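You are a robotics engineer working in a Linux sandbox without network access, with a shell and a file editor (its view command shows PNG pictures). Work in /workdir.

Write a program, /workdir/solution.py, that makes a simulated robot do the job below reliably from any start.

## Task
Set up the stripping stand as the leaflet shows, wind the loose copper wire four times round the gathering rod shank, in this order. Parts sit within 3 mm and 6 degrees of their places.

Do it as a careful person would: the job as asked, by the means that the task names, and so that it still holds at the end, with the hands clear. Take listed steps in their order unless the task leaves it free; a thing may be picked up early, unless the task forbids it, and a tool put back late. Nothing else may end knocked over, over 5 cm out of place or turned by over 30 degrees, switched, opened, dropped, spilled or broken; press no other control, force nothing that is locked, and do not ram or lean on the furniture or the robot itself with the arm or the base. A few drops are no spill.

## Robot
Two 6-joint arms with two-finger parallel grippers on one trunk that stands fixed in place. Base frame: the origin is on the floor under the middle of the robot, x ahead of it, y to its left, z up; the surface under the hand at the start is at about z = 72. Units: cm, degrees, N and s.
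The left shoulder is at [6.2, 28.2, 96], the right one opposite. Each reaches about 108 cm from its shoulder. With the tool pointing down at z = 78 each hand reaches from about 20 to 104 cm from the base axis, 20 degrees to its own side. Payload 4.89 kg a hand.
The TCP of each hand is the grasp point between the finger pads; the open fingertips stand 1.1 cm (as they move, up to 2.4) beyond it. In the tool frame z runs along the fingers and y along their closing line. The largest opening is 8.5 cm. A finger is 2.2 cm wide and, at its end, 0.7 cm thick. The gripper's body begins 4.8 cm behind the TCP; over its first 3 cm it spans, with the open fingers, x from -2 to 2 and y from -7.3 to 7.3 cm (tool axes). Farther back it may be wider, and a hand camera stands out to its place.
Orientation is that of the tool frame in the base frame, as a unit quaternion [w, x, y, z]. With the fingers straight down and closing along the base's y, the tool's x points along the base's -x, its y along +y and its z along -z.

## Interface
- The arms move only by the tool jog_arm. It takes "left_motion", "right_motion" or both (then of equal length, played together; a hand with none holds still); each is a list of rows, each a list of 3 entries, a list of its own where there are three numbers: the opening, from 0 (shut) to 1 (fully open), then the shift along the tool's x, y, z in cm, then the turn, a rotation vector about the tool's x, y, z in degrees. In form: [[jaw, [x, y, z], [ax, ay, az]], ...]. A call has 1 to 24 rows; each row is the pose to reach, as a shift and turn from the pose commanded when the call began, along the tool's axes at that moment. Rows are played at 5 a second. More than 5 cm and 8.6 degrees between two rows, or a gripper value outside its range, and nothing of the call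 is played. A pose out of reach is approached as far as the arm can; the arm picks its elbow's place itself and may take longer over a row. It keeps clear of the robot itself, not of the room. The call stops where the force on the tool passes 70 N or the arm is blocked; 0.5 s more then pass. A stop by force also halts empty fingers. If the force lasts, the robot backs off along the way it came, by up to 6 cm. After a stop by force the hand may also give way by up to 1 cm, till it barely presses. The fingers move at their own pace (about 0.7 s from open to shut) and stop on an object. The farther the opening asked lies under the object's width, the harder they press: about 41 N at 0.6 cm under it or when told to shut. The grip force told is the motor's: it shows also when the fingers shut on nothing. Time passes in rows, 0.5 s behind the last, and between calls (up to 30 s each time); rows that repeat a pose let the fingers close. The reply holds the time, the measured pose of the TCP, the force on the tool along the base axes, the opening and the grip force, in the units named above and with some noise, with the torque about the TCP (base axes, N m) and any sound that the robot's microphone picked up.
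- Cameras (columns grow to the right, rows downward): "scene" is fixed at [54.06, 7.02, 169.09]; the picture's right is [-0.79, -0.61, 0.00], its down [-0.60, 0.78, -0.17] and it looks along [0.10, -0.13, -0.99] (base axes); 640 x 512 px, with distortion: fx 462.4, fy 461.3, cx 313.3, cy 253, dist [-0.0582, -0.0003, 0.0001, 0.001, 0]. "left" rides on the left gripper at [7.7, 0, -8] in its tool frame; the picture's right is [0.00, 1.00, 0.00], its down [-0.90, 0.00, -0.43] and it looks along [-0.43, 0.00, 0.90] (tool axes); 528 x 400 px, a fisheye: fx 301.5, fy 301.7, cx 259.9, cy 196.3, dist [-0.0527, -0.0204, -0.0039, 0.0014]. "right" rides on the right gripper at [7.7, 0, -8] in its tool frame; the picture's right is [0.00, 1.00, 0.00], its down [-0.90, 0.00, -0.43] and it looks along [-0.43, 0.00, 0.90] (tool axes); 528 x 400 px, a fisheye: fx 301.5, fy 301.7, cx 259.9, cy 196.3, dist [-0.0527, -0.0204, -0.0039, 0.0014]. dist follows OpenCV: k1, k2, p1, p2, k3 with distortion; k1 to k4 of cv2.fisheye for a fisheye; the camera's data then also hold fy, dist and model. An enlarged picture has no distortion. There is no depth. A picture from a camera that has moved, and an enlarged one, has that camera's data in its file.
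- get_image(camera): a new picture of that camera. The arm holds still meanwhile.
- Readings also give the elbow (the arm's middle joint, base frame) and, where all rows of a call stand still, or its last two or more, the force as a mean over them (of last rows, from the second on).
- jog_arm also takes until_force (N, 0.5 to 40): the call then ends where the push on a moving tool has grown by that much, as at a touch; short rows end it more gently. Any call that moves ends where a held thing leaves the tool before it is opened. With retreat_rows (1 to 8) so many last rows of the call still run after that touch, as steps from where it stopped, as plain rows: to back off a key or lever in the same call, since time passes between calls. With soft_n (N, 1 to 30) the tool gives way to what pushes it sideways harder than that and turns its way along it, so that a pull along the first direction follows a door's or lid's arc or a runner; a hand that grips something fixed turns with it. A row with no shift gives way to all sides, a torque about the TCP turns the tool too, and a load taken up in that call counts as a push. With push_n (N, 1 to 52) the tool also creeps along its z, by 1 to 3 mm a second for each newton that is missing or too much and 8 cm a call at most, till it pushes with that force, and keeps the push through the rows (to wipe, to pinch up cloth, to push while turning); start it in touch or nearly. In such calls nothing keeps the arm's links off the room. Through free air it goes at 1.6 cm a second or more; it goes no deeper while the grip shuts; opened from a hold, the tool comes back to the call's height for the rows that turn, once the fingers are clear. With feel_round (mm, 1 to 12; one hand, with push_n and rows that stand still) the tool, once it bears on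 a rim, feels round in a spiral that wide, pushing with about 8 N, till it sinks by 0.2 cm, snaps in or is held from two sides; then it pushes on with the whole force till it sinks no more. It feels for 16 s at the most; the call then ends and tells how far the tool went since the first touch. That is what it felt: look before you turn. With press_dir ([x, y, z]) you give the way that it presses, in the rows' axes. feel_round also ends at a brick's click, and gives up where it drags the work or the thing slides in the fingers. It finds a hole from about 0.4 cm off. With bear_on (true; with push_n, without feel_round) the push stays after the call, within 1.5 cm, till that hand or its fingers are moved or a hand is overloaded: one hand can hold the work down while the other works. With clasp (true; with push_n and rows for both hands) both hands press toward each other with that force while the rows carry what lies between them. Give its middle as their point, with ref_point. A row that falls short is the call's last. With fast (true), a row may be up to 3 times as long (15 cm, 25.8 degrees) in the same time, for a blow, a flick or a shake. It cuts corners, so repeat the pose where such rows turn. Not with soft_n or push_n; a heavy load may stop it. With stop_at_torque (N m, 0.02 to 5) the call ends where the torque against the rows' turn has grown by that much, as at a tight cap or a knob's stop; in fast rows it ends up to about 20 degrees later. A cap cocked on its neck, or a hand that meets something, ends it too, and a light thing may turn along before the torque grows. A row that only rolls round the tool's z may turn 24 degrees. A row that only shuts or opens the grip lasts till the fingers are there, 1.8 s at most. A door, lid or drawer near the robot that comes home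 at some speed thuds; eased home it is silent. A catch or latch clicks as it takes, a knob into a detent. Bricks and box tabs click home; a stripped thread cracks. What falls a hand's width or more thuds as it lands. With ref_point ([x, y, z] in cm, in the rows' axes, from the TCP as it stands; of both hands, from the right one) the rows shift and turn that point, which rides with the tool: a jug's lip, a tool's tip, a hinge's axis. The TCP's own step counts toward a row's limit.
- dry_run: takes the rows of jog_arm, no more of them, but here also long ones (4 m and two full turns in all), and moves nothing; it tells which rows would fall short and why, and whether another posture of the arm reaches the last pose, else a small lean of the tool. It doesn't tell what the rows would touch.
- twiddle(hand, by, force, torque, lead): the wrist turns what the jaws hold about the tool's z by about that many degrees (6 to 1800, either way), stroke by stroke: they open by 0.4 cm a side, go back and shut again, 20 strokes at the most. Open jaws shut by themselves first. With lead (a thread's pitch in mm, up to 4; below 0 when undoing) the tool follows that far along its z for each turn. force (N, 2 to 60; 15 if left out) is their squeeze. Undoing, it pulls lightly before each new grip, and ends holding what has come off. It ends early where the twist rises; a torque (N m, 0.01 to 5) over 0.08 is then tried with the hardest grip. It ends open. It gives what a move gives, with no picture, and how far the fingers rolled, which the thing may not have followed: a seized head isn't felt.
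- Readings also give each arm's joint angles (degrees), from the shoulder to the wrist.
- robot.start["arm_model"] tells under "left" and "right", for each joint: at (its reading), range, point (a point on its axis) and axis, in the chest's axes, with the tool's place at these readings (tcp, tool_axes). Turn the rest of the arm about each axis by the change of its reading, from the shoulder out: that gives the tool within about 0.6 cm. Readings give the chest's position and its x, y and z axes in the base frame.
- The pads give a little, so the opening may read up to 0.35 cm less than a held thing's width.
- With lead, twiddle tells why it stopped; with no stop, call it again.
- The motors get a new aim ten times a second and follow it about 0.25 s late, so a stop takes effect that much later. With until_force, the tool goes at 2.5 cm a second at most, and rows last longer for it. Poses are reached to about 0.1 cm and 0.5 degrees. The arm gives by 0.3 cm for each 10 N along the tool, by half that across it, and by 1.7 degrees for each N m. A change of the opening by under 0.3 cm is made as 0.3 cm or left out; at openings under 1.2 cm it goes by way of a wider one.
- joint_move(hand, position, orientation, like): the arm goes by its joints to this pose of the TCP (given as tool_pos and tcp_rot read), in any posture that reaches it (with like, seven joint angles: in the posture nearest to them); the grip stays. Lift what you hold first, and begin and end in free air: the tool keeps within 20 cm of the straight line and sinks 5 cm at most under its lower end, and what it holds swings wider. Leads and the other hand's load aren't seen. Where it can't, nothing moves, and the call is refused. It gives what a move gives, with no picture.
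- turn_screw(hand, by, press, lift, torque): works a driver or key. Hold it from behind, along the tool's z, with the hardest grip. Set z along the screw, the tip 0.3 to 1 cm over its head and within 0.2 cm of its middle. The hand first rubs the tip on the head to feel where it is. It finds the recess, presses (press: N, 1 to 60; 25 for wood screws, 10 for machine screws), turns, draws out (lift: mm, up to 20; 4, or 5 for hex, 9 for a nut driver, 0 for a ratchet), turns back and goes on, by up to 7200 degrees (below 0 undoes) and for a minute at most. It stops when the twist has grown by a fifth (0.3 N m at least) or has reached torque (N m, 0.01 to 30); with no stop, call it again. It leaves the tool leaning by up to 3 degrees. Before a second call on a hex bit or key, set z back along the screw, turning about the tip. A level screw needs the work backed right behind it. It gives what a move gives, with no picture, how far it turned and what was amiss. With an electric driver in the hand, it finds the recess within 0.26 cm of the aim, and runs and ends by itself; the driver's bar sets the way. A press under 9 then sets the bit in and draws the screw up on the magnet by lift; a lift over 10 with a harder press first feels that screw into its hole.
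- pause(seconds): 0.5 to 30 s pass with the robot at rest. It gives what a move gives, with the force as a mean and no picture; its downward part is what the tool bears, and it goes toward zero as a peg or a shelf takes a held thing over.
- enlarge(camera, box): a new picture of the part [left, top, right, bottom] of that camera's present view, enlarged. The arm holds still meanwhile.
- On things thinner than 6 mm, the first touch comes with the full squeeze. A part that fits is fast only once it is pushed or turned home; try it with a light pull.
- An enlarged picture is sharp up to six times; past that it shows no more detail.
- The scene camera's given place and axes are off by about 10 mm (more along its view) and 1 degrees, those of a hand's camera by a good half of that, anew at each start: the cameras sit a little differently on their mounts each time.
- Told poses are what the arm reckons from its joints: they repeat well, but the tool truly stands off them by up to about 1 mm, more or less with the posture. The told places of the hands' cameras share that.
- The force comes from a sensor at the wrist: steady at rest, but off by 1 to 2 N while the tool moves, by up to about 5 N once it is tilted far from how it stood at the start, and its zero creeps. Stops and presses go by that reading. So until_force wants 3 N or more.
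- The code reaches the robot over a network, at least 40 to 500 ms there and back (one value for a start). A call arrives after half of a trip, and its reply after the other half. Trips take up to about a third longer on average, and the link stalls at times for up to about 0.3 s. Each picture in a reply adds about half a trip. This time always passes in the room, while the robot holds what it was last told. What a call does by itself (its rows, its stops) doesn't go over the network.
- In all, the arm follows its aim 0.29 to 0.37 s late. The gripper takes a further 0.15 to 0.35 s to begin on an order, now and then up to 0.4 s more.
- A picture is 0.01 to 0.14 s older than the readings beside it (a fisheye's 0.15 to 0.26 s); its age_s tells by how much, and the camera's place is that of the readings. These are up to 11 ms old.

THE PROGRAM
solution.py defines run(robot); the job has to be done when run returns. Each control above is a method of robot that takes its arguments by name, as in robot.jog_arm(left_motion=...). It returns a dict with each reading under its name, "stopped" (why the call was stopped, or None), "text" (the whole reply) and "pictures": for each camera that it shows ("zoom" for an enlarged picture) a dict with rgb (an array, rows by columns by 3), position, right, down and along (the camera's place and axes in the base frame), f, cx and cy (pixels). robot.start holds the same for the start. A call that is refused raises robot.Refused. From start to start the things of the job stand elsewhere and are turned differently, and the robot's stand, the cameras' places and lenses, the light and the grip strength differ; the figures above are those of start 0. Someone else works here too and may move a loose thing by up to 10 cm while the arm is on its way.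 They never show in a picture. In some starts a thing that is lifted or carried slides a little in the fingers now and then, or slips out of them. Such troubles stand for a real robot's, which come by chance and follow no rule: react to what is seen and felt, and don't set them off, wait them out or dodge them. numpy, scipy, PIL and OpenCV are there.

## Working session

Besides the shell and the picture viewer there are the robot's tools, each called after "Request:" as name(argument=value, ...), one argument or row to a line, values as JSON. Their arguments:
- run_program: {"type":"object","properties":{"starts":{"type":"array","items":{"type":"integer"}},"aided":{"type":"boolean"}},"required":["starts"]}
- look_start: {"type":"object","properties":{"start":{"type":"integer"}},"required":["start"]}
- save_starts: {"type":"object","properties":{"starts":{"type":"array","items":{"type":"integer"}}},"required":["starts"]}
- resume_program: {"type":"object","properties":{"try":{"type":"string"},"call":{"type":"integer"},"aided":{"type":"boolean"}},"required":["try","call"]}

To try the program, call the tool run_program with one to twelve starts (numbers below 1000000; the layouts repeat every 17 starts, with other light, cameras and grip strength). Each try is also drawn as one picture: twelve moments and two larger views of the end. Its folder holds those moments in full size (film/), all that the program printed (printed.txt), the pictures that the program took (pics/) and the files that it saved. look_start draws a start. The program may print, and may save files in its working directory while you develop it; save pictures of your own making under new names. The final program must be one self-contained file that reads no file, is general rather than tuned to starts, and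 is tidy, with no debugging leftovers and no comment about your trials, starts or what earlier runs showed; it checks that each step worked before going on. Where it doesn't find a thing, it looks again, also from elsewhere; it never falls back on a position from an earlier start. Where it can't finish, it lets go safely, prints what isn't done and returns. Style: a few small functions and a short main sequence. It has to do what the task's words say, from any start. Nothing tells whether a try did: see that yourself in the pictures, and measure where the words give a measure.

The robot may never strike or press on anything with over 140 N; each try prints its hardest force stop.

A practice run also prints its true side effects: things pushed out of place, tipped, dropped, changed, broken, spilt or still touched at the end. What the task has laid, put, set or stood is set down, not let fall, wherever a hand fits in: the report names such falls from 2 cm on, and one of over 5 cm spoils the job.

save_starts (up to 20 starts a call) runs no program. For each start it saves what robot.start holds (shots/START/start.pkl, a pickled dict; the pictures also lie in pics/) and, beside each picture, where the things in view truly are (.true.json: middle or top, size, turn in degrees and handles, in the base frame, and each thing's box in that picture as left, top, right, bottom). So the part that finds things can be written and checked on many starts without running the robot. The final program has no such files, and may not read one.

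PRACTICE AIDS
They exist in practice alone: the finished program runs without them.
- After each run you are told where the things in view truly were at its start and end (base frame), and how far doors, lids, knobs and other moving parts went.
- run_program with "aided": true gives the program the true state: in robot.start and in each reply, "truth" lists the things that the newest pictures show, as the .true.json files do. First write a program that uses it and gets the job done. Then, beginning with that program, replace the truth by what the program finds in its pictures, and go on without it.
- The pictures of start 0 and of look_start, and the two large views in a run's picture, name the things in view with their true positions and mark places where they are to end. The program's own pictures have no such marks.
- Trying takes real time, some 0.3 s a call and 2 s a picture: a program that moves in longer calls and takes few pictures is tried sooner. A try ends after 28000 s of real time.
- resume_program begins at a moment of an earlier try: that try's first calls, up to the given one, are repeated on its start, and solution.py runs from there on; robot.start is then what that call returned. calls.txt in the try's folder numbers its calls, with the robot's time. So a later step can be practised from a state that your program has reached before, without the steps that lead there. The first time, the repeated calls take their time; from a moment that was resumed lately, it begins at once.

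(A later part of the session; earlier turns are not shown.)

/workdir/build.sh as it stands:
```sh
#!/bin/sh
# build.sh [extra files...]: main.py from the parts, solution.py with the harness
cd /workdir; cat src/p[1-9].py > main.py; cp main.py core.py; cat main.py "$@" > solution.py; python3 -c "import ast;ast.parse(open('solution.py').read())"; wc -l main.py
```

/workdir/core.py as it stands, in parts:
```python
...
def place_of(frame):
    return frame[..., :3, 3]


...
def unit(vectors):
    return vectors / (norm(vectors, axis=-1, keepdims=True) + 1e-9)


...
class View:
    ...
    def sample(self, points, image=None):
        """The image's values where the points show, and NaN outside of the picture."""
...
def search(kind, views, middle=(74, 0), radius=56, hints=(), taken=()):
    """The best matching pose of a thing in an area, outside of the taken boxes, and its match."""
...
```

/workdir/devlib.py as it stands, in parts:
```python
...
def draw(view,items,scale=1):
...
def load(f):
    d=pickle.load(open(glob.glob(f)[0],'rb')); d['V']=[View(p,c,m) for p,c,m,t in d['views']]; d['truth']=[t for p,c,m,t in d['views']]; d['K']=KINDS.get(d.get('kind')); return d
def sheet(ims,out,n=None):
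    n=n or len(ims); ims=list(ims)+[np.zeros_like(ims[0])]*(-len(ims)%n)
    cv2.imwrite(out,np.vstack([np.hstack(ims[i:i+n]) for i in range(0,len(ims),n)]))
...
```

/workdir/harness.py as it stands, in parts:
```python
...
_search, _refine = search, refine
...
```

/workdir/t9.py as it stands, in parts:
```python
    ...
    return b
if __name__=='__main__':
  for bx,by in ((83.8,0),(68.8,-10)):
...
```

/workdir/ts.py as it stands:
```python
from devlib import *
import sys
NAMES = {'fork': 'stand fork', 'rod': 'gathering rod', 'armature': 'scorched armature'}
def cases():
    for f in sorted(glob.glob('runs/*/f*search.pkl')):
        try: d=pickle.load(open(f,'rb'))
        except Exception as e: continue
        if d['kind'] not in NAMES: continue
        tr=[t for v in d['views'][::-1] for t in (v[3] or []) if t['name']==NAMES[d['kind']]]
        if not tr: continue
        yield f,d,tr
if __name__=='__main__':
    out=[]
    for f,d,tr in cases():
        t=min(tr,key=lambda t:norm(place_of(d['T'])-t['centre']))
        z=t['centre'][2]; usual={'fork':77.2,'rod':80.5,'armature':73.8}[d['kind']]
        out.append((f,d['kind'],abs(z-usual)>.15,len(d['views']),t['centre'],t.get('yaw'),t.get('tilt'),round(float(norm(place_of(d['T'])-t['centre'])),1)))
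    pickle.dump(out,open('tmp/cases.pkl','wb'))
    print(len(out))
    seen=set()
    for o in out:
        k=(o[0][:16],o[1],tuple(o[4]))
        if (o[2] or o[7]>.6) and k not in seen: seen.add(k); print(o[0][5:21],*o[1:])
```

View /workdir/tmp/a.png

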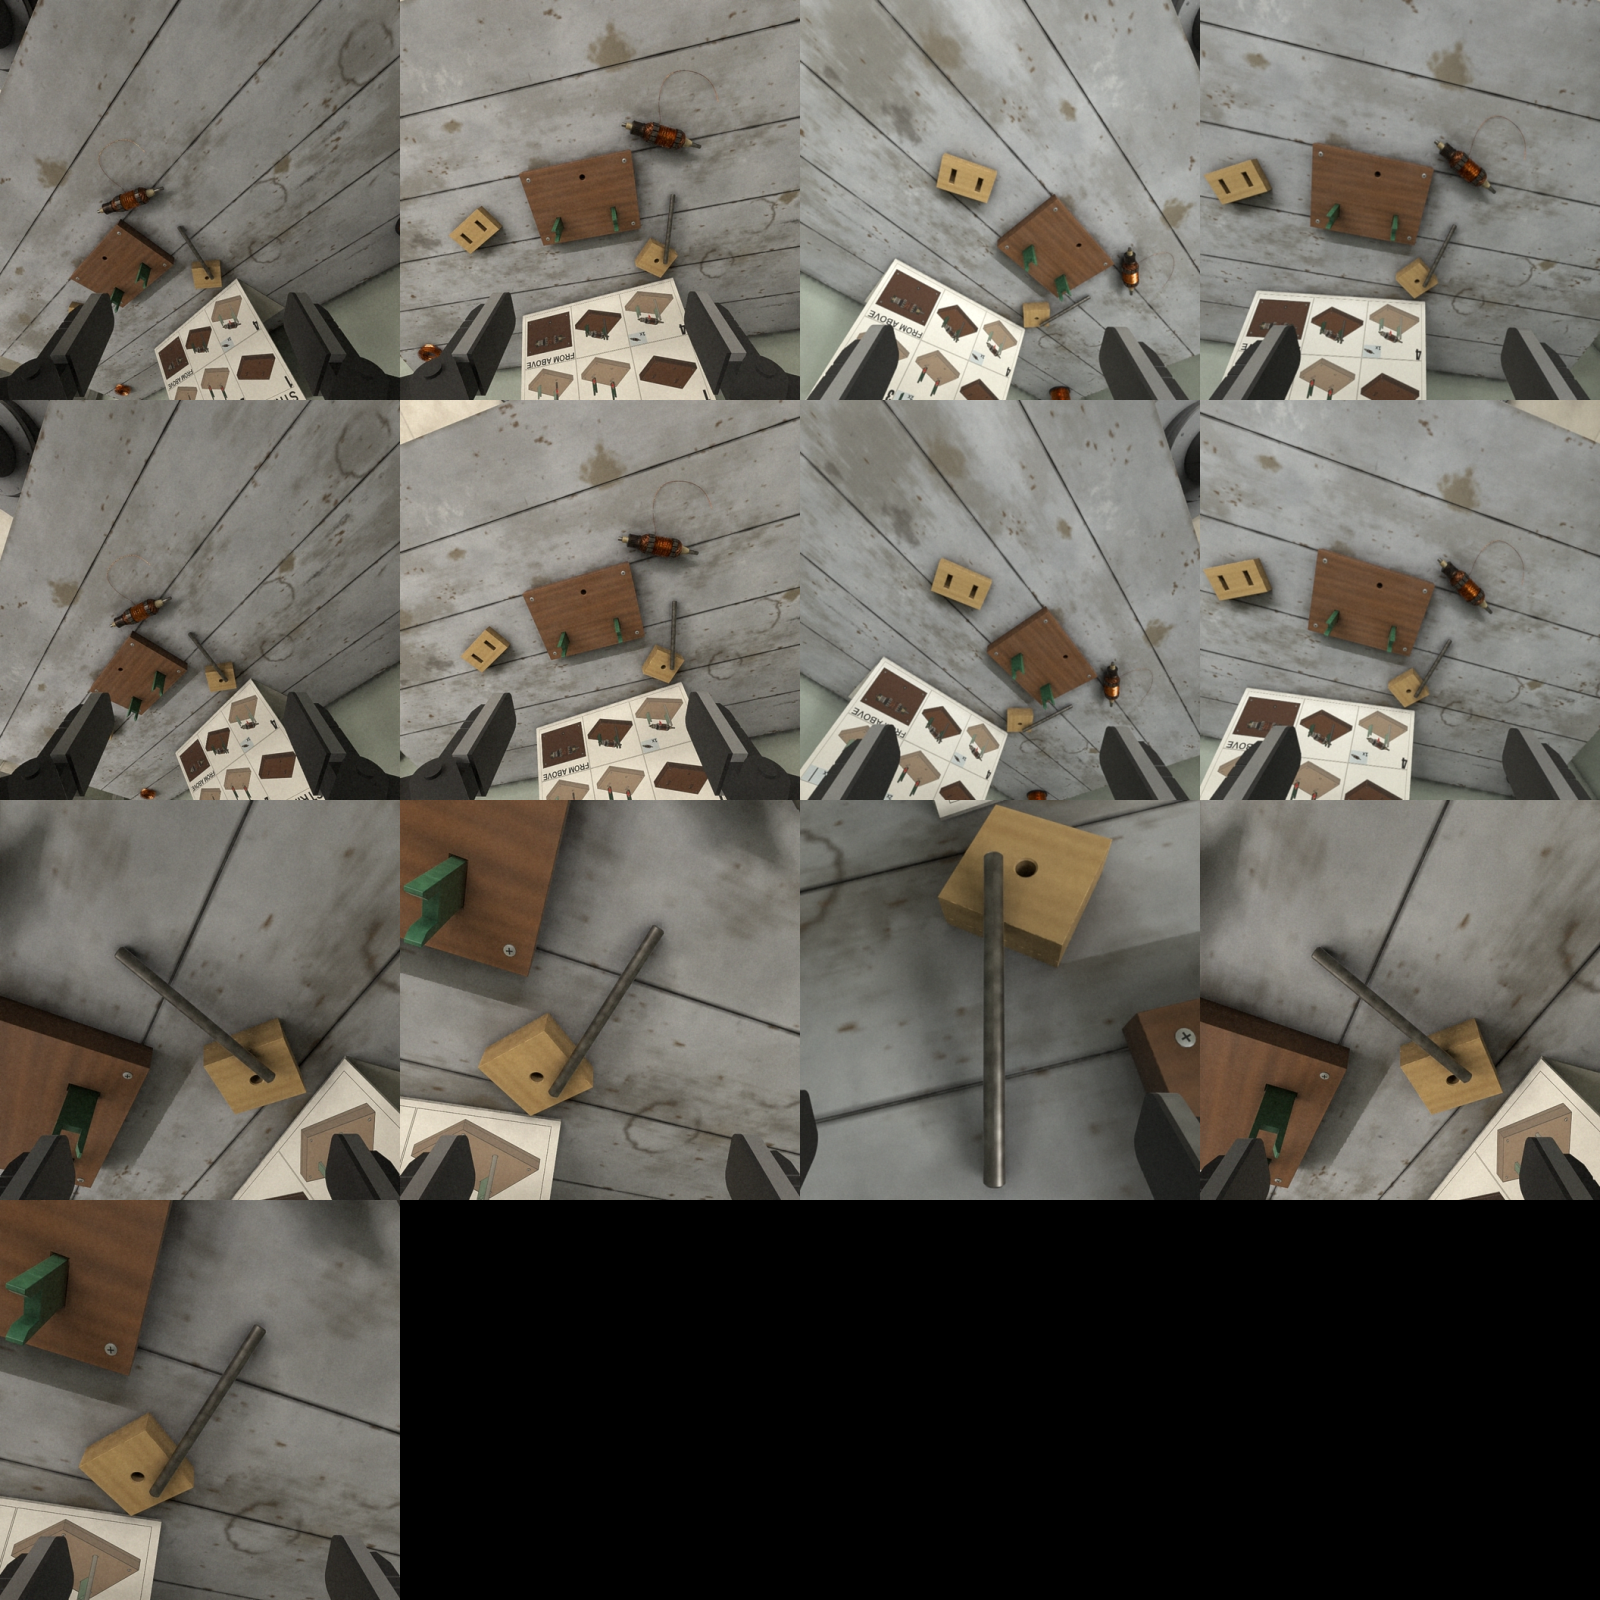

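```bash
cd /workdir && sed -n '/seat rod/,/search33/p' runs/055_start125/log.txt | cut -c1-140; cat > tf.py <<'E'
# tf.py files: views with the fitted outline
from devlib import *
import sys
ims=[]
for g in sys.argv[1:]:
    for f in sorted(glob.glob(g)):
        d=load(f)
        for v in d['V']:
            im=cv2.resize(draw(v,[(d['K'],d['T'])]),(400,400),interpolation=cv2.INTER_AREA); cv2.putText(im,f.split('/')[-1][:4],(5,20),0,.6,(0,255,255),2); ims.append(im)
sheet(ims,'tmp/a.png',4)
E
python3 tf.py runs/055_start125/f0{18,22,28,32}_refine.pkl runs/055_start116/f0{28,31}_refine.pkl
```

```text
[72|188] ===== seat rod
[77|201] search15 rod 0.69 [83.21 17.9  80.55] z [-0.01  0.    1.  ] 
[77|201] plan left w 1.0 pick yaw -10 lean [-0. -0.  0.] place yaw -20 lean [ 0.  0. -0.] 0.5s
[79|206]   fit16 rod [0.77] moved [ 0.13 -0.07  0.  ] [-0.3 -2.3  0.6] 
[81|212]   feel left short 0.05 [0.3, 0.6, 0.9] 2.11
[87|222]   fit17 rod [0.03 0.09] moved [-0.13 -0.02  0.15] [0.3 0.8 0. ] 
[87|222]   fit18 rod [0.19 0.5 ] moved [ 1.62 -0.88  0.68] [ -8.  -22.7  -0.1] 
[90|224]   fit19 rod [0.12 0.04] moved [ 0.29 -0.29  0.32] [-0.2 -0.5  0. ] 
[90|224]   fit20 rod [0.29 0.53] moved [ 0.72 -0.44 -0.29] [ -8.8 -24.6   0. ] 
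[93|228]   fit21 rod [0.38 0.04] moved [0.14 0.04 1.14] [-4.6  7.8  0. ] 
[93|228]   fit22 rod [0.55 0.16] moved [-0.62 -0.36  0.87] [-8.1 13.7  0. ] 
[96|232]   fit23 rod [0.66 0.1 ] moved [0.17 0.07 0.56] [ 0.  -1.2 -0. ] 
[96|232]   fit24 rod [0.68 0.21] moved [ 0.15 -0.03  1.89] [ 0.  -1.3 -0. ] 
[99|234]   fit25 rod [0.57 0.12] moved [-0.02 -0.1   0.65] [-0.  1. -0.] 
[99|234]   fit26 rod [0.55 0.11] moved [-0.02 -0.14  0.74] [-0.   1.3 -0. ] 
[102|236]   fit27 rod [0.59 0.05] moved [0.03 0.02 0.45] [ 0.   0.1 -0. ] 
[102|236]   fit28 rod [0.59 0.06] moved [-0.06 -0.01  0.21] [ 0.1  0.8 -0. ] 
[104|242]   feel left short 0.04 [2.3, 2.6, 0.4] 0.99
[107|244]   fit29 rod [0.47 0.05] moved [-0.09  0.02  0.01] [0.1 0.4 0. ] 
[107|244]   fit30 rod [0.46 0.04] moved [0.1 0.  0.3] [-0.1 -0.7 -0. ] 
[109|250]   feel left short 0.02 [2.8, 2.5, -1.7] 0.99
[112|252]   fit31 rod [0.45 0.07] moved [-0.17  0.08  0.15] [ 0.2  1.1 -0. ] 
[112|252]   fit32 rod [0.47 0.08] moved [-0.21  0.08  0.19] [ 0.2  1.5 -0. ] 
[117|268]   feel left short 5.10 [2.1, 1.1, 0.7] 0.99
[128|289] search33 rod 0.69 [90.35 18.68 72.37] z [-0.98  0.18  0.03] 
[128|289] ===== seat rod
[133|312] search35 rod 0.57 [90.71 18.52 72.06] z [-0.98  0.2   0.  ] 
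[133|312] no plan
[133|312] plan left w 1.0 pick yaw -11 lean [ 4. -1.  0.] place yaw 0 lean [ 5. -0.  0.] 0.4s
[135|318]   fit36 rod [0.24] moved [ 0.06 -0.09  0.01] [-0.2 -0.  -0.7] 
[146|340] search37 rod 0.65 [90.56 18.66 72.29] z [ 0.98 -0.18 -0.03] 
[146|340] search38 armature 0.77 [67.42 17.33 73.72] z [0.93 0.37 0.  ] 
[146|340] ===== seat rod
[151|364] search39 rod 0.43 [90.64 18.78 72.73] z [-0.97  0.24  0.05] 
[151|364] plan left w 1.0 pick yaw -14 lean [ -8. -26.   0.] place yaw 40 lean [-39.  46.   0.] 0.7s
[153|369]   fit40 rod [0.47] moved [-0.2  -0.29  0.  ] [-1.  -0.3  2.4] 
[155|375]   feel left short 0.06 [-3.0, -1.3, 2.3] 2.08
[162|391]   fit41 rod [0.08 0.13] moved [-0.72 -0.61 -0.22] [-2.8  3.2  0. ] 
[162|391]   fit42 rod [0.24 0.73] moved [-2.73 -2.51  1.2 ] [-24.9  29.1   0.1] 
[165|396]   fit43 rod [0.34 0.58] moved [0.09 0.   0.15] [0. 0. 0.] 
[165|396]   fit44 rod [0.35 0.57] moved [ 0.09 -0.01  0.13] [0. 0. 0.] 
[167|401]   feel left short 1.43 [1.7, 1.3, 1.1] 0.96
[175|421]   fit45 rod [0.75 0.74] moved [ 0.06  0.03 -0.15] [-0.2 -0.1 -0.4] 
[175|421] ===== seat armature
[180|434] search46 armature 0.77 [67.52 17.28 73.87] z [ 0.93  0.37 -0.01] 
[180|434] plan left w 3.6 pick yaw 22 lean [ 0.  1. -0.] place yaw -90 lean [ 0.  0. -0.] 0.0s
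[182|439]   fit47 armature [0.78] moved [ 0.03 -0.08  0.01] [-0.6 -0.5 -0.2] 
[184|444]   feel left short 0.10 [-0.5, 2.1, 3.4] 5.64
[186|446]    ! stopped in row 5 (left hand): the held thing left the tool; the commanded pose is now the measured one []
[197|469] search48 armature 0.77 [67.38 17.06 73.78] z [0.98 0.18 0.01] 
[197|469] ===== seat armature
[202|491] search49 armature 0.76 [67.46 17.   73.93] z [0.98 0.19 0.01] 
[202|491] plan left w 3.6 pick yaw 11 lean [-1. -0.  0.] place yaw -90 lean [ 0.  0. -0.] 0.0s
[204|497]   fit50 armature [0.76] moved [ 0.04 -0.04  0.  ] [-1.2  0.2 -0.1] 
[206|502]   feel left short 0.05 [0.1, 0.0, 0.7] 5.64
[209|506]    ! stopped in row 3 (left hand): the held thing left the tool; the commanded pose is now the measured one []
[220|528] search51 armature 0.76 [66.91 16.84 73.78] z [0.99 0.14 0.01] 
[220|528] ===== seat armature
[225|549] search52 armature 0.75 [66.96 16.7  73.96] z [ 0.99  0.14 -0.01] 
[225|549] plan left w 3.6 pick yaw 8 lean [-2.  0.  0.] place yaw -90 lean [ 0.  0. -0.] 0.0s
[227|555]   fit53 armature [0.77] moved [ 0.07 -0.07  0.  ] [-0.6 -0.7  0.1] 
[229|560]   feel left short 0.06 [0.4, 0.4, 1.0] 5.61
[236|573]   fit54 armature [0.58 0.49] moved [-0.01 -0.02 -0.13] [-1. -0.  0.] 
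[236|573]   fit55 armature [0.58 0.5 ] moved [-0.07 -0.08 -0.18] [-2.2 -0.   0. ] 
[238|578]   feel left short 1.23 [0.2, 0.4, -1.4] 3.27
[246|597]   fit56 armature [0.7  0.71] moved [-0.02 -0.    0.18] [ 0.1 -1.2 -0.5] 
[246|597] ===== wind
[266|642] * seen 0.12,0.00 0.09,0.04 0.04,0.05 -0.03,0.03
[266|642] * trace57 len 16.75 sweep -29..32 tip [ 9.6  6.1 -1.1]
[269|669]   feel left short 0.07 [-0.5, 1.1, 2.4] 2.01
[270|670]   pinch left 4.0 from tip, yaw 31 lean [-40.  -0.   0.]
[273|679]   feel left short 0.05 [-0.1, -0.8, 1.2] 0.0
[273|679] * drawn start 42 loose 7.0 -> [110.    8.9] [-0.1, -0.8, 1.2]
[275|683]   feel left short 0.08 [0.8, -0.3, 1.3] 3.46
[295|724] * seen 0.07,0.01 0.09,-0.08 0.04,0.04 -0.04,-0.26
[295|724] plan left w 2.4 pick yaw -90 lean [ 0. -0.  0.] place yaw -90 lean [ 0.  0. -0.] 0.0s
[298|735]   fit58 armature [0.66] moved [-0.08 -0.11 -0.01] [-0.2 -0.   1.1] 
[300|741]   feel left short 0.02 [0.3, 0.7, 0.3] 4.39
[303|746]   feel left short 0.49 [1.3, 0.3, -2.3] 2.31
[324|791] * seen 0.04,0.00 0.07,0.00 0.04,0.06 -0.08,-0.14
[344|844] * trace59 len 25.5 sweep -22..78 tip [ 2.1 10.   6.7]
[347|863]   feel left short 0.02 [2.5, 2.0, -1.7] 2.05
[348|865]   pinch left 1.0 from tip, yaw -42 lean [32. 24. -0.]
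[352|876]   feel left short 0.14 [-0.5, -1.1, 1.0] 0.0
[352|876] * drawn start 81 loose 18.7 -> [200.   17.3] [-0.5, -1.1, 1.0]
[353|885]   feel left short 0.15 [0.3, -0.1, -0.3] 0.0
[354|885]   held True 120 [  0.  -16.6   4.8] [15. -3.  0.] [0.3, -0.1, -0.3]
[356|908]   feel left short 0.03 [1.4, 1.3, 0.9] 0.0
[357|908]   held True 300 [-0.1 15.   4.8] [-18.  -0.   0.] [1.4, 1.3, 0.9]
[359|928]   feel left short 0.03 [0.4, 0.5, -0.5] 0.0
[360|928]   held True 480 [  0.1 -13.3   4.8] [18. -0.  0.] [0.4, 0.5, -0.5]
[362|947]   feel left short 0.05 [0.6, -0.1, 1.3] 0.0
[363|947]   held True 660 [-0.1 11.7  4.8] [-18.  -0.   0.] [0.6, -0.1, 1.3]
[365|963]   feel left short 0.11 [0.5, 0.1, -1.4] 0.0
[366|963]   held True 840 [  0.2 -10.    4.9] [18.  0. -0.] [0.5, 0.1, -1.4]
[368|978]   feel left short 0.07 [0.1, -0.2, 1.8] 0.0
[369|978]   held True 1020 [-0.   8.3  4.8] [-18.  -0.   0.] [0.1, -0.2, 1.8]
[370|989]   feel left short 0.18 [-0.4, -0.3, -1.0] 0.0
[371|989]   held True 1200 [-0.1 -6.7  4.7] [18.  0. -0.] [-0.4, -0.3, -1.0]
[373|1003]   feel left short 0.08 [0.0, 1.0, 0.5] 0.0
[375|1006]   feel left short 0.06 [0.4, -0.1, 0.7] 3.46
[396|1051] * seen 0.07,0.13 0.10,-0.10 -0.04,0.05 -0.09,-0.32
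[396|1051] plan left w 2.4 pick yaw -90 lean [ -0. -15.   0.] place yaw -90 lean [-0.  5.  0.] 0.0s
[399|1063]   fit67 armature [0.67] moved [-0.06 -0.04 -0.01] [-0.1  0.1  0.5] 
[401|1068]   feel left short 0.07 [-0.8, -0.8, 0.4] 4.46
[404|1074]   feel left short 0.51 [1.3, 0.5, -1.9] 2.31
[425|1119] * seen 0.04,-0.01 0.08,0.01 -0.34,-0.06 -0.04,-0.04
[425|1119] plan left w 1.0 pick yaw -32 lean [ 1. -3.  0.] place yaw -30 lean [ 0.  0. -0.] 0.0s
[428|1129]   fit68 rod [0.6] moved [ 0.11 -0.08 -0.02] [-0.9 -2.1 -0.5] 
[430|1135]   feel left short 0.08 [-0.6, -0.2, 0.7] 2.11
[433|1139]   feel left short 0.53 [0.5, 0.6, 0.2] 0.99
[454|1182] * seen 0.08,-0.01 0.07,-0.03 -0.31,-0.04 -0.02,-0.14
[454|1182] plan left w 1.0 pick yaw -28 lean [ 0. -3.  0.] place yaw -10 lean [ 0.  0. -0.] 0.0s
[457|1192]   fit69 rod [0.58] moved [ 0.11 -0.08 -0.01] [-0.3 -2.3 -0.8] 
[459|1198]   feel left short 0.10 [0.1, -0.3, -0.2] 2.05
[462|1202]   feel left short 0.55 [0.5, 0.0, 1.1] 0.99
[483|1244] * seen 0.08,-0.04 0.09,-0.08 -0.24,-0.07 0.00,-0.18
[483|1244] plan left w 1.0 pick yaw -32 lean [ 1. -3.  0.] place yaw -13 lean [ 0.  0. -0.] 0.0s
[486|1255]   fit70 rod [0.54] moved [ 0.11 -0.16 -0.03] [-1.5 -0.9  0.2] 
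[488|1261]   feel left short 0.04 [-0.4, -0.8, 0.9] 2.08
[491|1265]   feel left short 0.47 [-0.2, 0.0, 1.3] 0.99
[512|1307] * seen 0.06,-0.01 0.11,-0.11 -0.25,-0.02 0.02,-0.26
[512|1307] plan left w 2.4 pick yaw -89 lean [ 0.  0. -0.] place yaw -90 lean [ 0.  0. -0.] 0.0s
[515|1319]   fit71 armature [0.62] moved [-0.03 -0.02  0.04] [-0.7 -0.4  0.2] 
[517|1325]   feel left short 0.05 [0.5, -0.2, 0.8] 4.46
[520|1330]   feel left short 0.44 [-0.1, 0.3, -1.2] 2.31
[541|1375] * seen 0.09,-0.02 0.08,0.00 -0.22,0.04 0.03,-0.09
[541|1375] * trace72 len 4.0 sweep 1577..1572 tip [-3.2  3.5  4.7]
[552|1413] end real 1683s pictures 181
```

View /workdir/tmp/a.png

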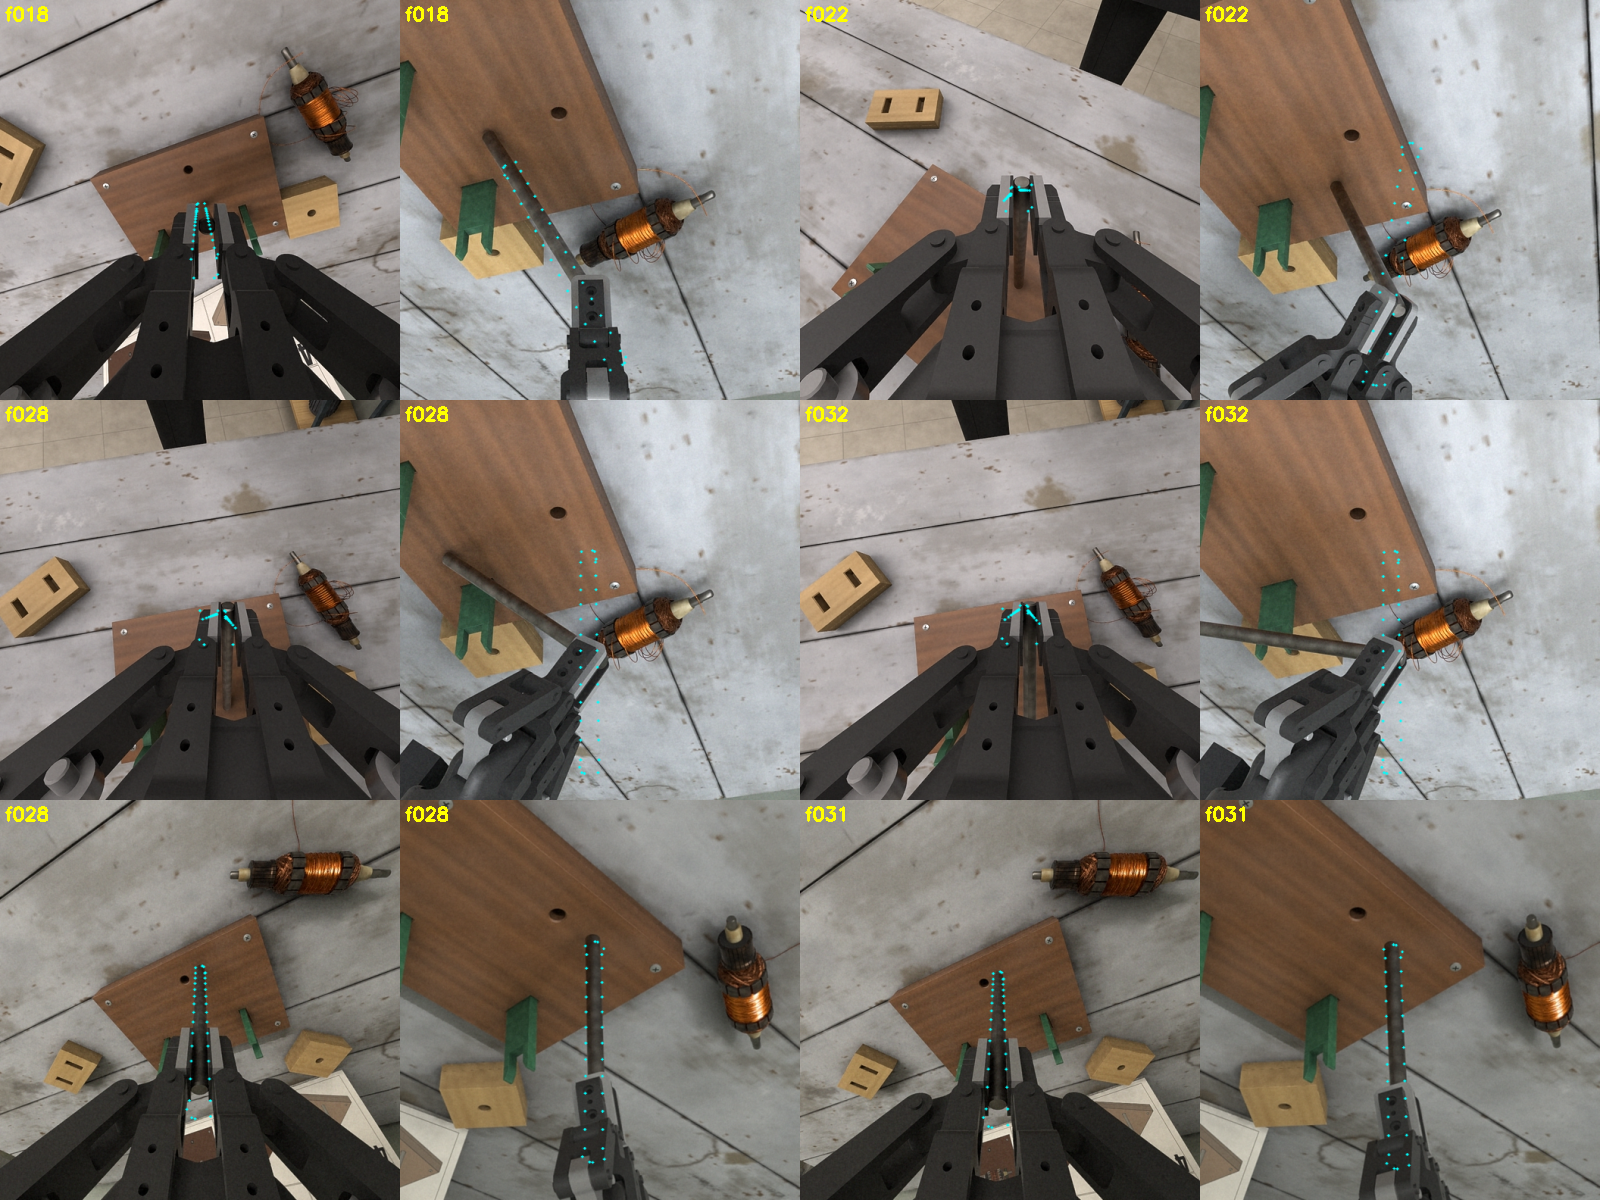

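```bash
cd /workdir; time python3 ts.py | cut -c1-110; python3 - <<'E'
from devlib import *
np.set_printoptions(precision=2,suppress=True,linewidth=200)
for f in ['runs/055_start116/f053_refine.pkl','runs/055_start125/f036_refine.pkl','runs/055_start116/f052_search.pkl','runs/055_start116/f050_search.pkl']:
    d=load(f)
    for v in d['V']:
        T=d['T']; side=unit(np.cross(T[:3,2],place_of(T-v.frame)))
        P=place_of(T)+np.arange(-1.2,1.21,.15)[:,None,None]*side+np.linspace(-5,2,20)[None,:,None]*T[:3,2]
        c=np.nanmean(v.sample(P),1); c-=c[[0,-1]].mean(0); print(f[-15:-11],c.mean(1)); 
E
```

```text
562
018_start17/f040 armature True 4 [77.4, -4.8, 79.6] -90.0 23 6.1
018_start21/f031 rod False 4 [93.1, 23.5, 80.5] -78.0 0 33.0
019_start46/f007 fork True 4 [74.0, 8.6, 75.2] 92.0 90 0.3
019_start46/f051 fork True 4 [73.4, -13.4, 73.3] -83.0 90 0.2
020_start46/f001 fork True 2 [74.5, -15.0, 72.4] 6.0 90 0.1
020_start46/f002 fork True 2 [76.3, -21.6, 72.4] 6.0 90 7.1
021_start46/f001 fork True 2 [73.4, -13.4, 73.3] -83.0 90 0.1
023_start46/f001 fork True 2 [73.4, -13.4, 73.3] -83.0 90 0.1
023_start46/f002 fork True 4 [76.6, -18.7, 72.4] 7.0 90 0.2
023_start46/f006 fork True 4 [75.0, -25.3, 72.4] 6.0 90 0.3
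023_start46/f013 fork True 4 [72.4, -8.4, 75.2] -67.0 90 0.2
024_start46/f001 fork True 2 [73.4, -13.4, 73.3] -83.0 90 0.1
024_start46/f002 fork True 4 [76.6, -18.1, 72.4] 0.0 90 0.2
024_start46/f007 fork True 4 [70.7, -29.1, 72.4] -135.0 90 0.1
024_start46/f012 fork True 4 [64.9, -25.6, 73.3] -53.0 90 0.3
024_start46/f017 fork True 4 [64.9, -25.5, 73.3] -53.0 90 0.2
024_start46/f022 fork True 4 [65.0, -25.5, 73.3] -53.0 90 0.2
025_start46/f001 fork True 2 [73.4, -13.4, 73.3] -83.0 90 0.1
025_start46/f002 fork True 4 [74.2, -14.6, 72.4] 0.0 90 0.2
025_start46/f006 fork True 4 [74.3, -21.4, 72.4] 1.0 90 0.3
025_start46/f025 fork True 4 [74.6, -21.4, 72.4] 1.0 90 0.2
025_start46/f044 fork True 4 [75.0, -21.2, 72.4] 0.0 90 0.2
025_start46/f049 fork True 4 [76.3, -20.8, 72.4] 9.0 90 0.2
031_start34/f024 armature True 4 [77.4, -1.9, 80.7] -87.0 57 1.6
031_start38/f017 rod True 4 [80.0, 9.7, 75.3] 159.0 90 8.8
031_start46/f010 fork True 4 [69.7, -20.3, 72.4] -68.0 90 0.3
033_start57/f033 armature True 4 [73.1, -0.8, 76.6] -37.0 67 0.1
051_start68/f009 fork True 4 [75.8, -0.5, 75.2] -53.0 90 0.1
051_start69/f063 rod True 4 [61.7, -17.6, 75.3] 19.0 90 10.1
051_start81/f009 fork True 4 [72.3, 0.8, 77.0] -90.0 0 0.2
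f053 [-0.01 -0.01 -0.03 -0.03 -0.03 -0.04 -0.34 -0.38 -0.28 -0.16 -0.03 -0.12 -0.33 -0.05 -0.03 -0.    0.01]
f036 [-0.11 -0.19 -0.31 -0.44 -0.66 -0.56 -0.72 -0.72 -0.61 -0.38 -0.33 -0.46 -0.16 -0.1  -0.04  0.06  0.11]
f052 [ 0.11  0.1   0.1   0.08  0.06 -0.18 -0.16 -0.26 -0.43 -0.59 -0.7  -0.63 -0.07 -0.07 -0.09 -0.1  -0.11]
f052 [ 0.03  0.   -0.03 -0.07 -0.11 -0.44 -0.52 -0.27 -0.32 -0.49 -0.58 -0.5  -0.15 -0.13 -0.11 -0.08 -0.03]
f050 [ 0.05  0.04  0.01 -0.05 -0.16 -0.27 -0.35 -0.43 -0.51 -0.52 -0.38 -0.21 -0.12 -0.1  -0.08 -0.07 -0.05]
f050 [ 0.05  0.02 -0.01 -0.05 -0.12 -0.28 -0.37 -0.32 -0.29 -0.38 -0.46 -0.4  -0.23 -0.13 -0.1  -0.08 -0.05]
f050 [-0.11 -0.13 -0.16 -0.2  -0.25 -0.35 -0.44 -0.42 -0.31 -0.24 -0.26 -0.27 -0.18 -0.05  0.04  0.08  0.11]
f050 [ 0.02 -0.   -0.04 -0.08 -0.15 -0.27 -0.37 -0.35 -0.31 -0.36 -0.43 -0.38 -0.24 -0.13 -0.08 -0.05 -0.02]
real	0m3.206s
user	0m0.897s
sys	0m1.700s
```

```bash
cd /workdir && cat > ts2.py <<'E'
# ts2.py kind : search regression
from devlib import *
import sys,core,multiprocessing as mp
cv2.setNumThreads(1)
C=[(o[0],o[1],o[2],o[4]) for o in pickle.load(open('tmp/cases.pkl','rb'))]
C+=[(f'runs/055_start116/f{n:03d}_search.pkl','rod',True,(83.7,12,74.2)) for n in (43,46,48,50,52,54,56,57,59,61,64)]
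C+=[(f'runs/055_start125/f{n:03d}_search.pkl','rod',True,(90.6,18.7,72.5)) for n in (33,35,37,39)]
exec(open('tmp/morecases.py').read()) if glob.glob('tmp/morecases.py') else 0
kind=sys.argv[1]; odd=[c for c in C if c[1]==kind and c[2]]; usual=[c for c in C if c[1]==kind and not c[2]]
C=odd[::max(1,len(odd)//int(sys.argv[2]))]+usual[::len(usual)//int(sys.argv[3])]
def one(c):
    d=load(c[0]); t=time.time()
    if d['a'] and norm(np.subtract(c[3],d['a'][0])[:2])>5: return None
    k={a:b for a,b in d['k'].items() if a in('hints','taken')}
    T,s=search(d['K'],d['V'],*d['a'],**k)
    return c[0][5:-11],c[2],len(d['V']),round(float(norm(place_of(T)-c[3])),1),round(float(s),2),place_of(T).round(1).tolist(),round(time.time()-t)
if __name__=='__main__':
    R=[r for r in mp.Pool(2).map(one,C,1) if r]
    for r in R:
        if r[3]>.7 or r[4]<.42: print(*r)
    print(len(R),'bad',sum(r[3]>.7 for r in R),'odd scores',[r[4] for r in R if r[1] and r[3]<=.7],'time',np.mean([r[6] for r in R]))
E
./build.sh; export OMP_NUM_THREADS=1 OPENBLAS_NUM_THREADS=1; time python3 ts2.py rod 40 10
```

```text
1205 main.py
031_start38/f020 True 4 13.9 0.48 [75.0, -3.3, 75.3] 3
031_start38/f026 True 4 9.2 0.44 [74.8, 2.1, 75.2] 3
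031_start38/f029 True 4 10.8 0.46 [75.1, 0.1, 75.2] 3
031_start38/f032 True 4 10.4 0.47 [75.1, 0.5, 75.3] 3
031_start38/f038 True 4 11.9 0.42 [75.2, -1.2, 75.2] 4
051_start69/f063 True 4 9.0 0.42 [60.3, -8.7, 75.4] 4
055_start116/f046 True 4 27.9 0.41 [106.0, -4.7, 74.4] 4
055_start116/f050 True 4 24.9 0.47 [103.0, -3.3, 77.6] 4
055_start116/f057 True 4 20.5 0.32 [64.6, 8.1, 80.6] 4
055_start116/f059 True 4 17.3 0.35 [98.4, 3.0, 72.5] 4
055_start116/f061 True 4 17.2 0.33 [66.7, 9.4, 72.5] 4
055_start116/f064 True 4 24.7 0.47 [102.8, -3.4, 77.8] 4
055_start125/f033 True 4 13.0 0.11 [81.2, 14.9, 80.6] 4
38 bad 13 odd scores [0.61, 0.6, 0.62, 0.6, 0.49, 0.58, 0.49, 0.5, 0.52, 0.54, 0.51, 0.43, 0.65, 0.43] time 3.3421052631578947
real	1m2.934s
user	1m49.613s
sys	0m7.199s
```

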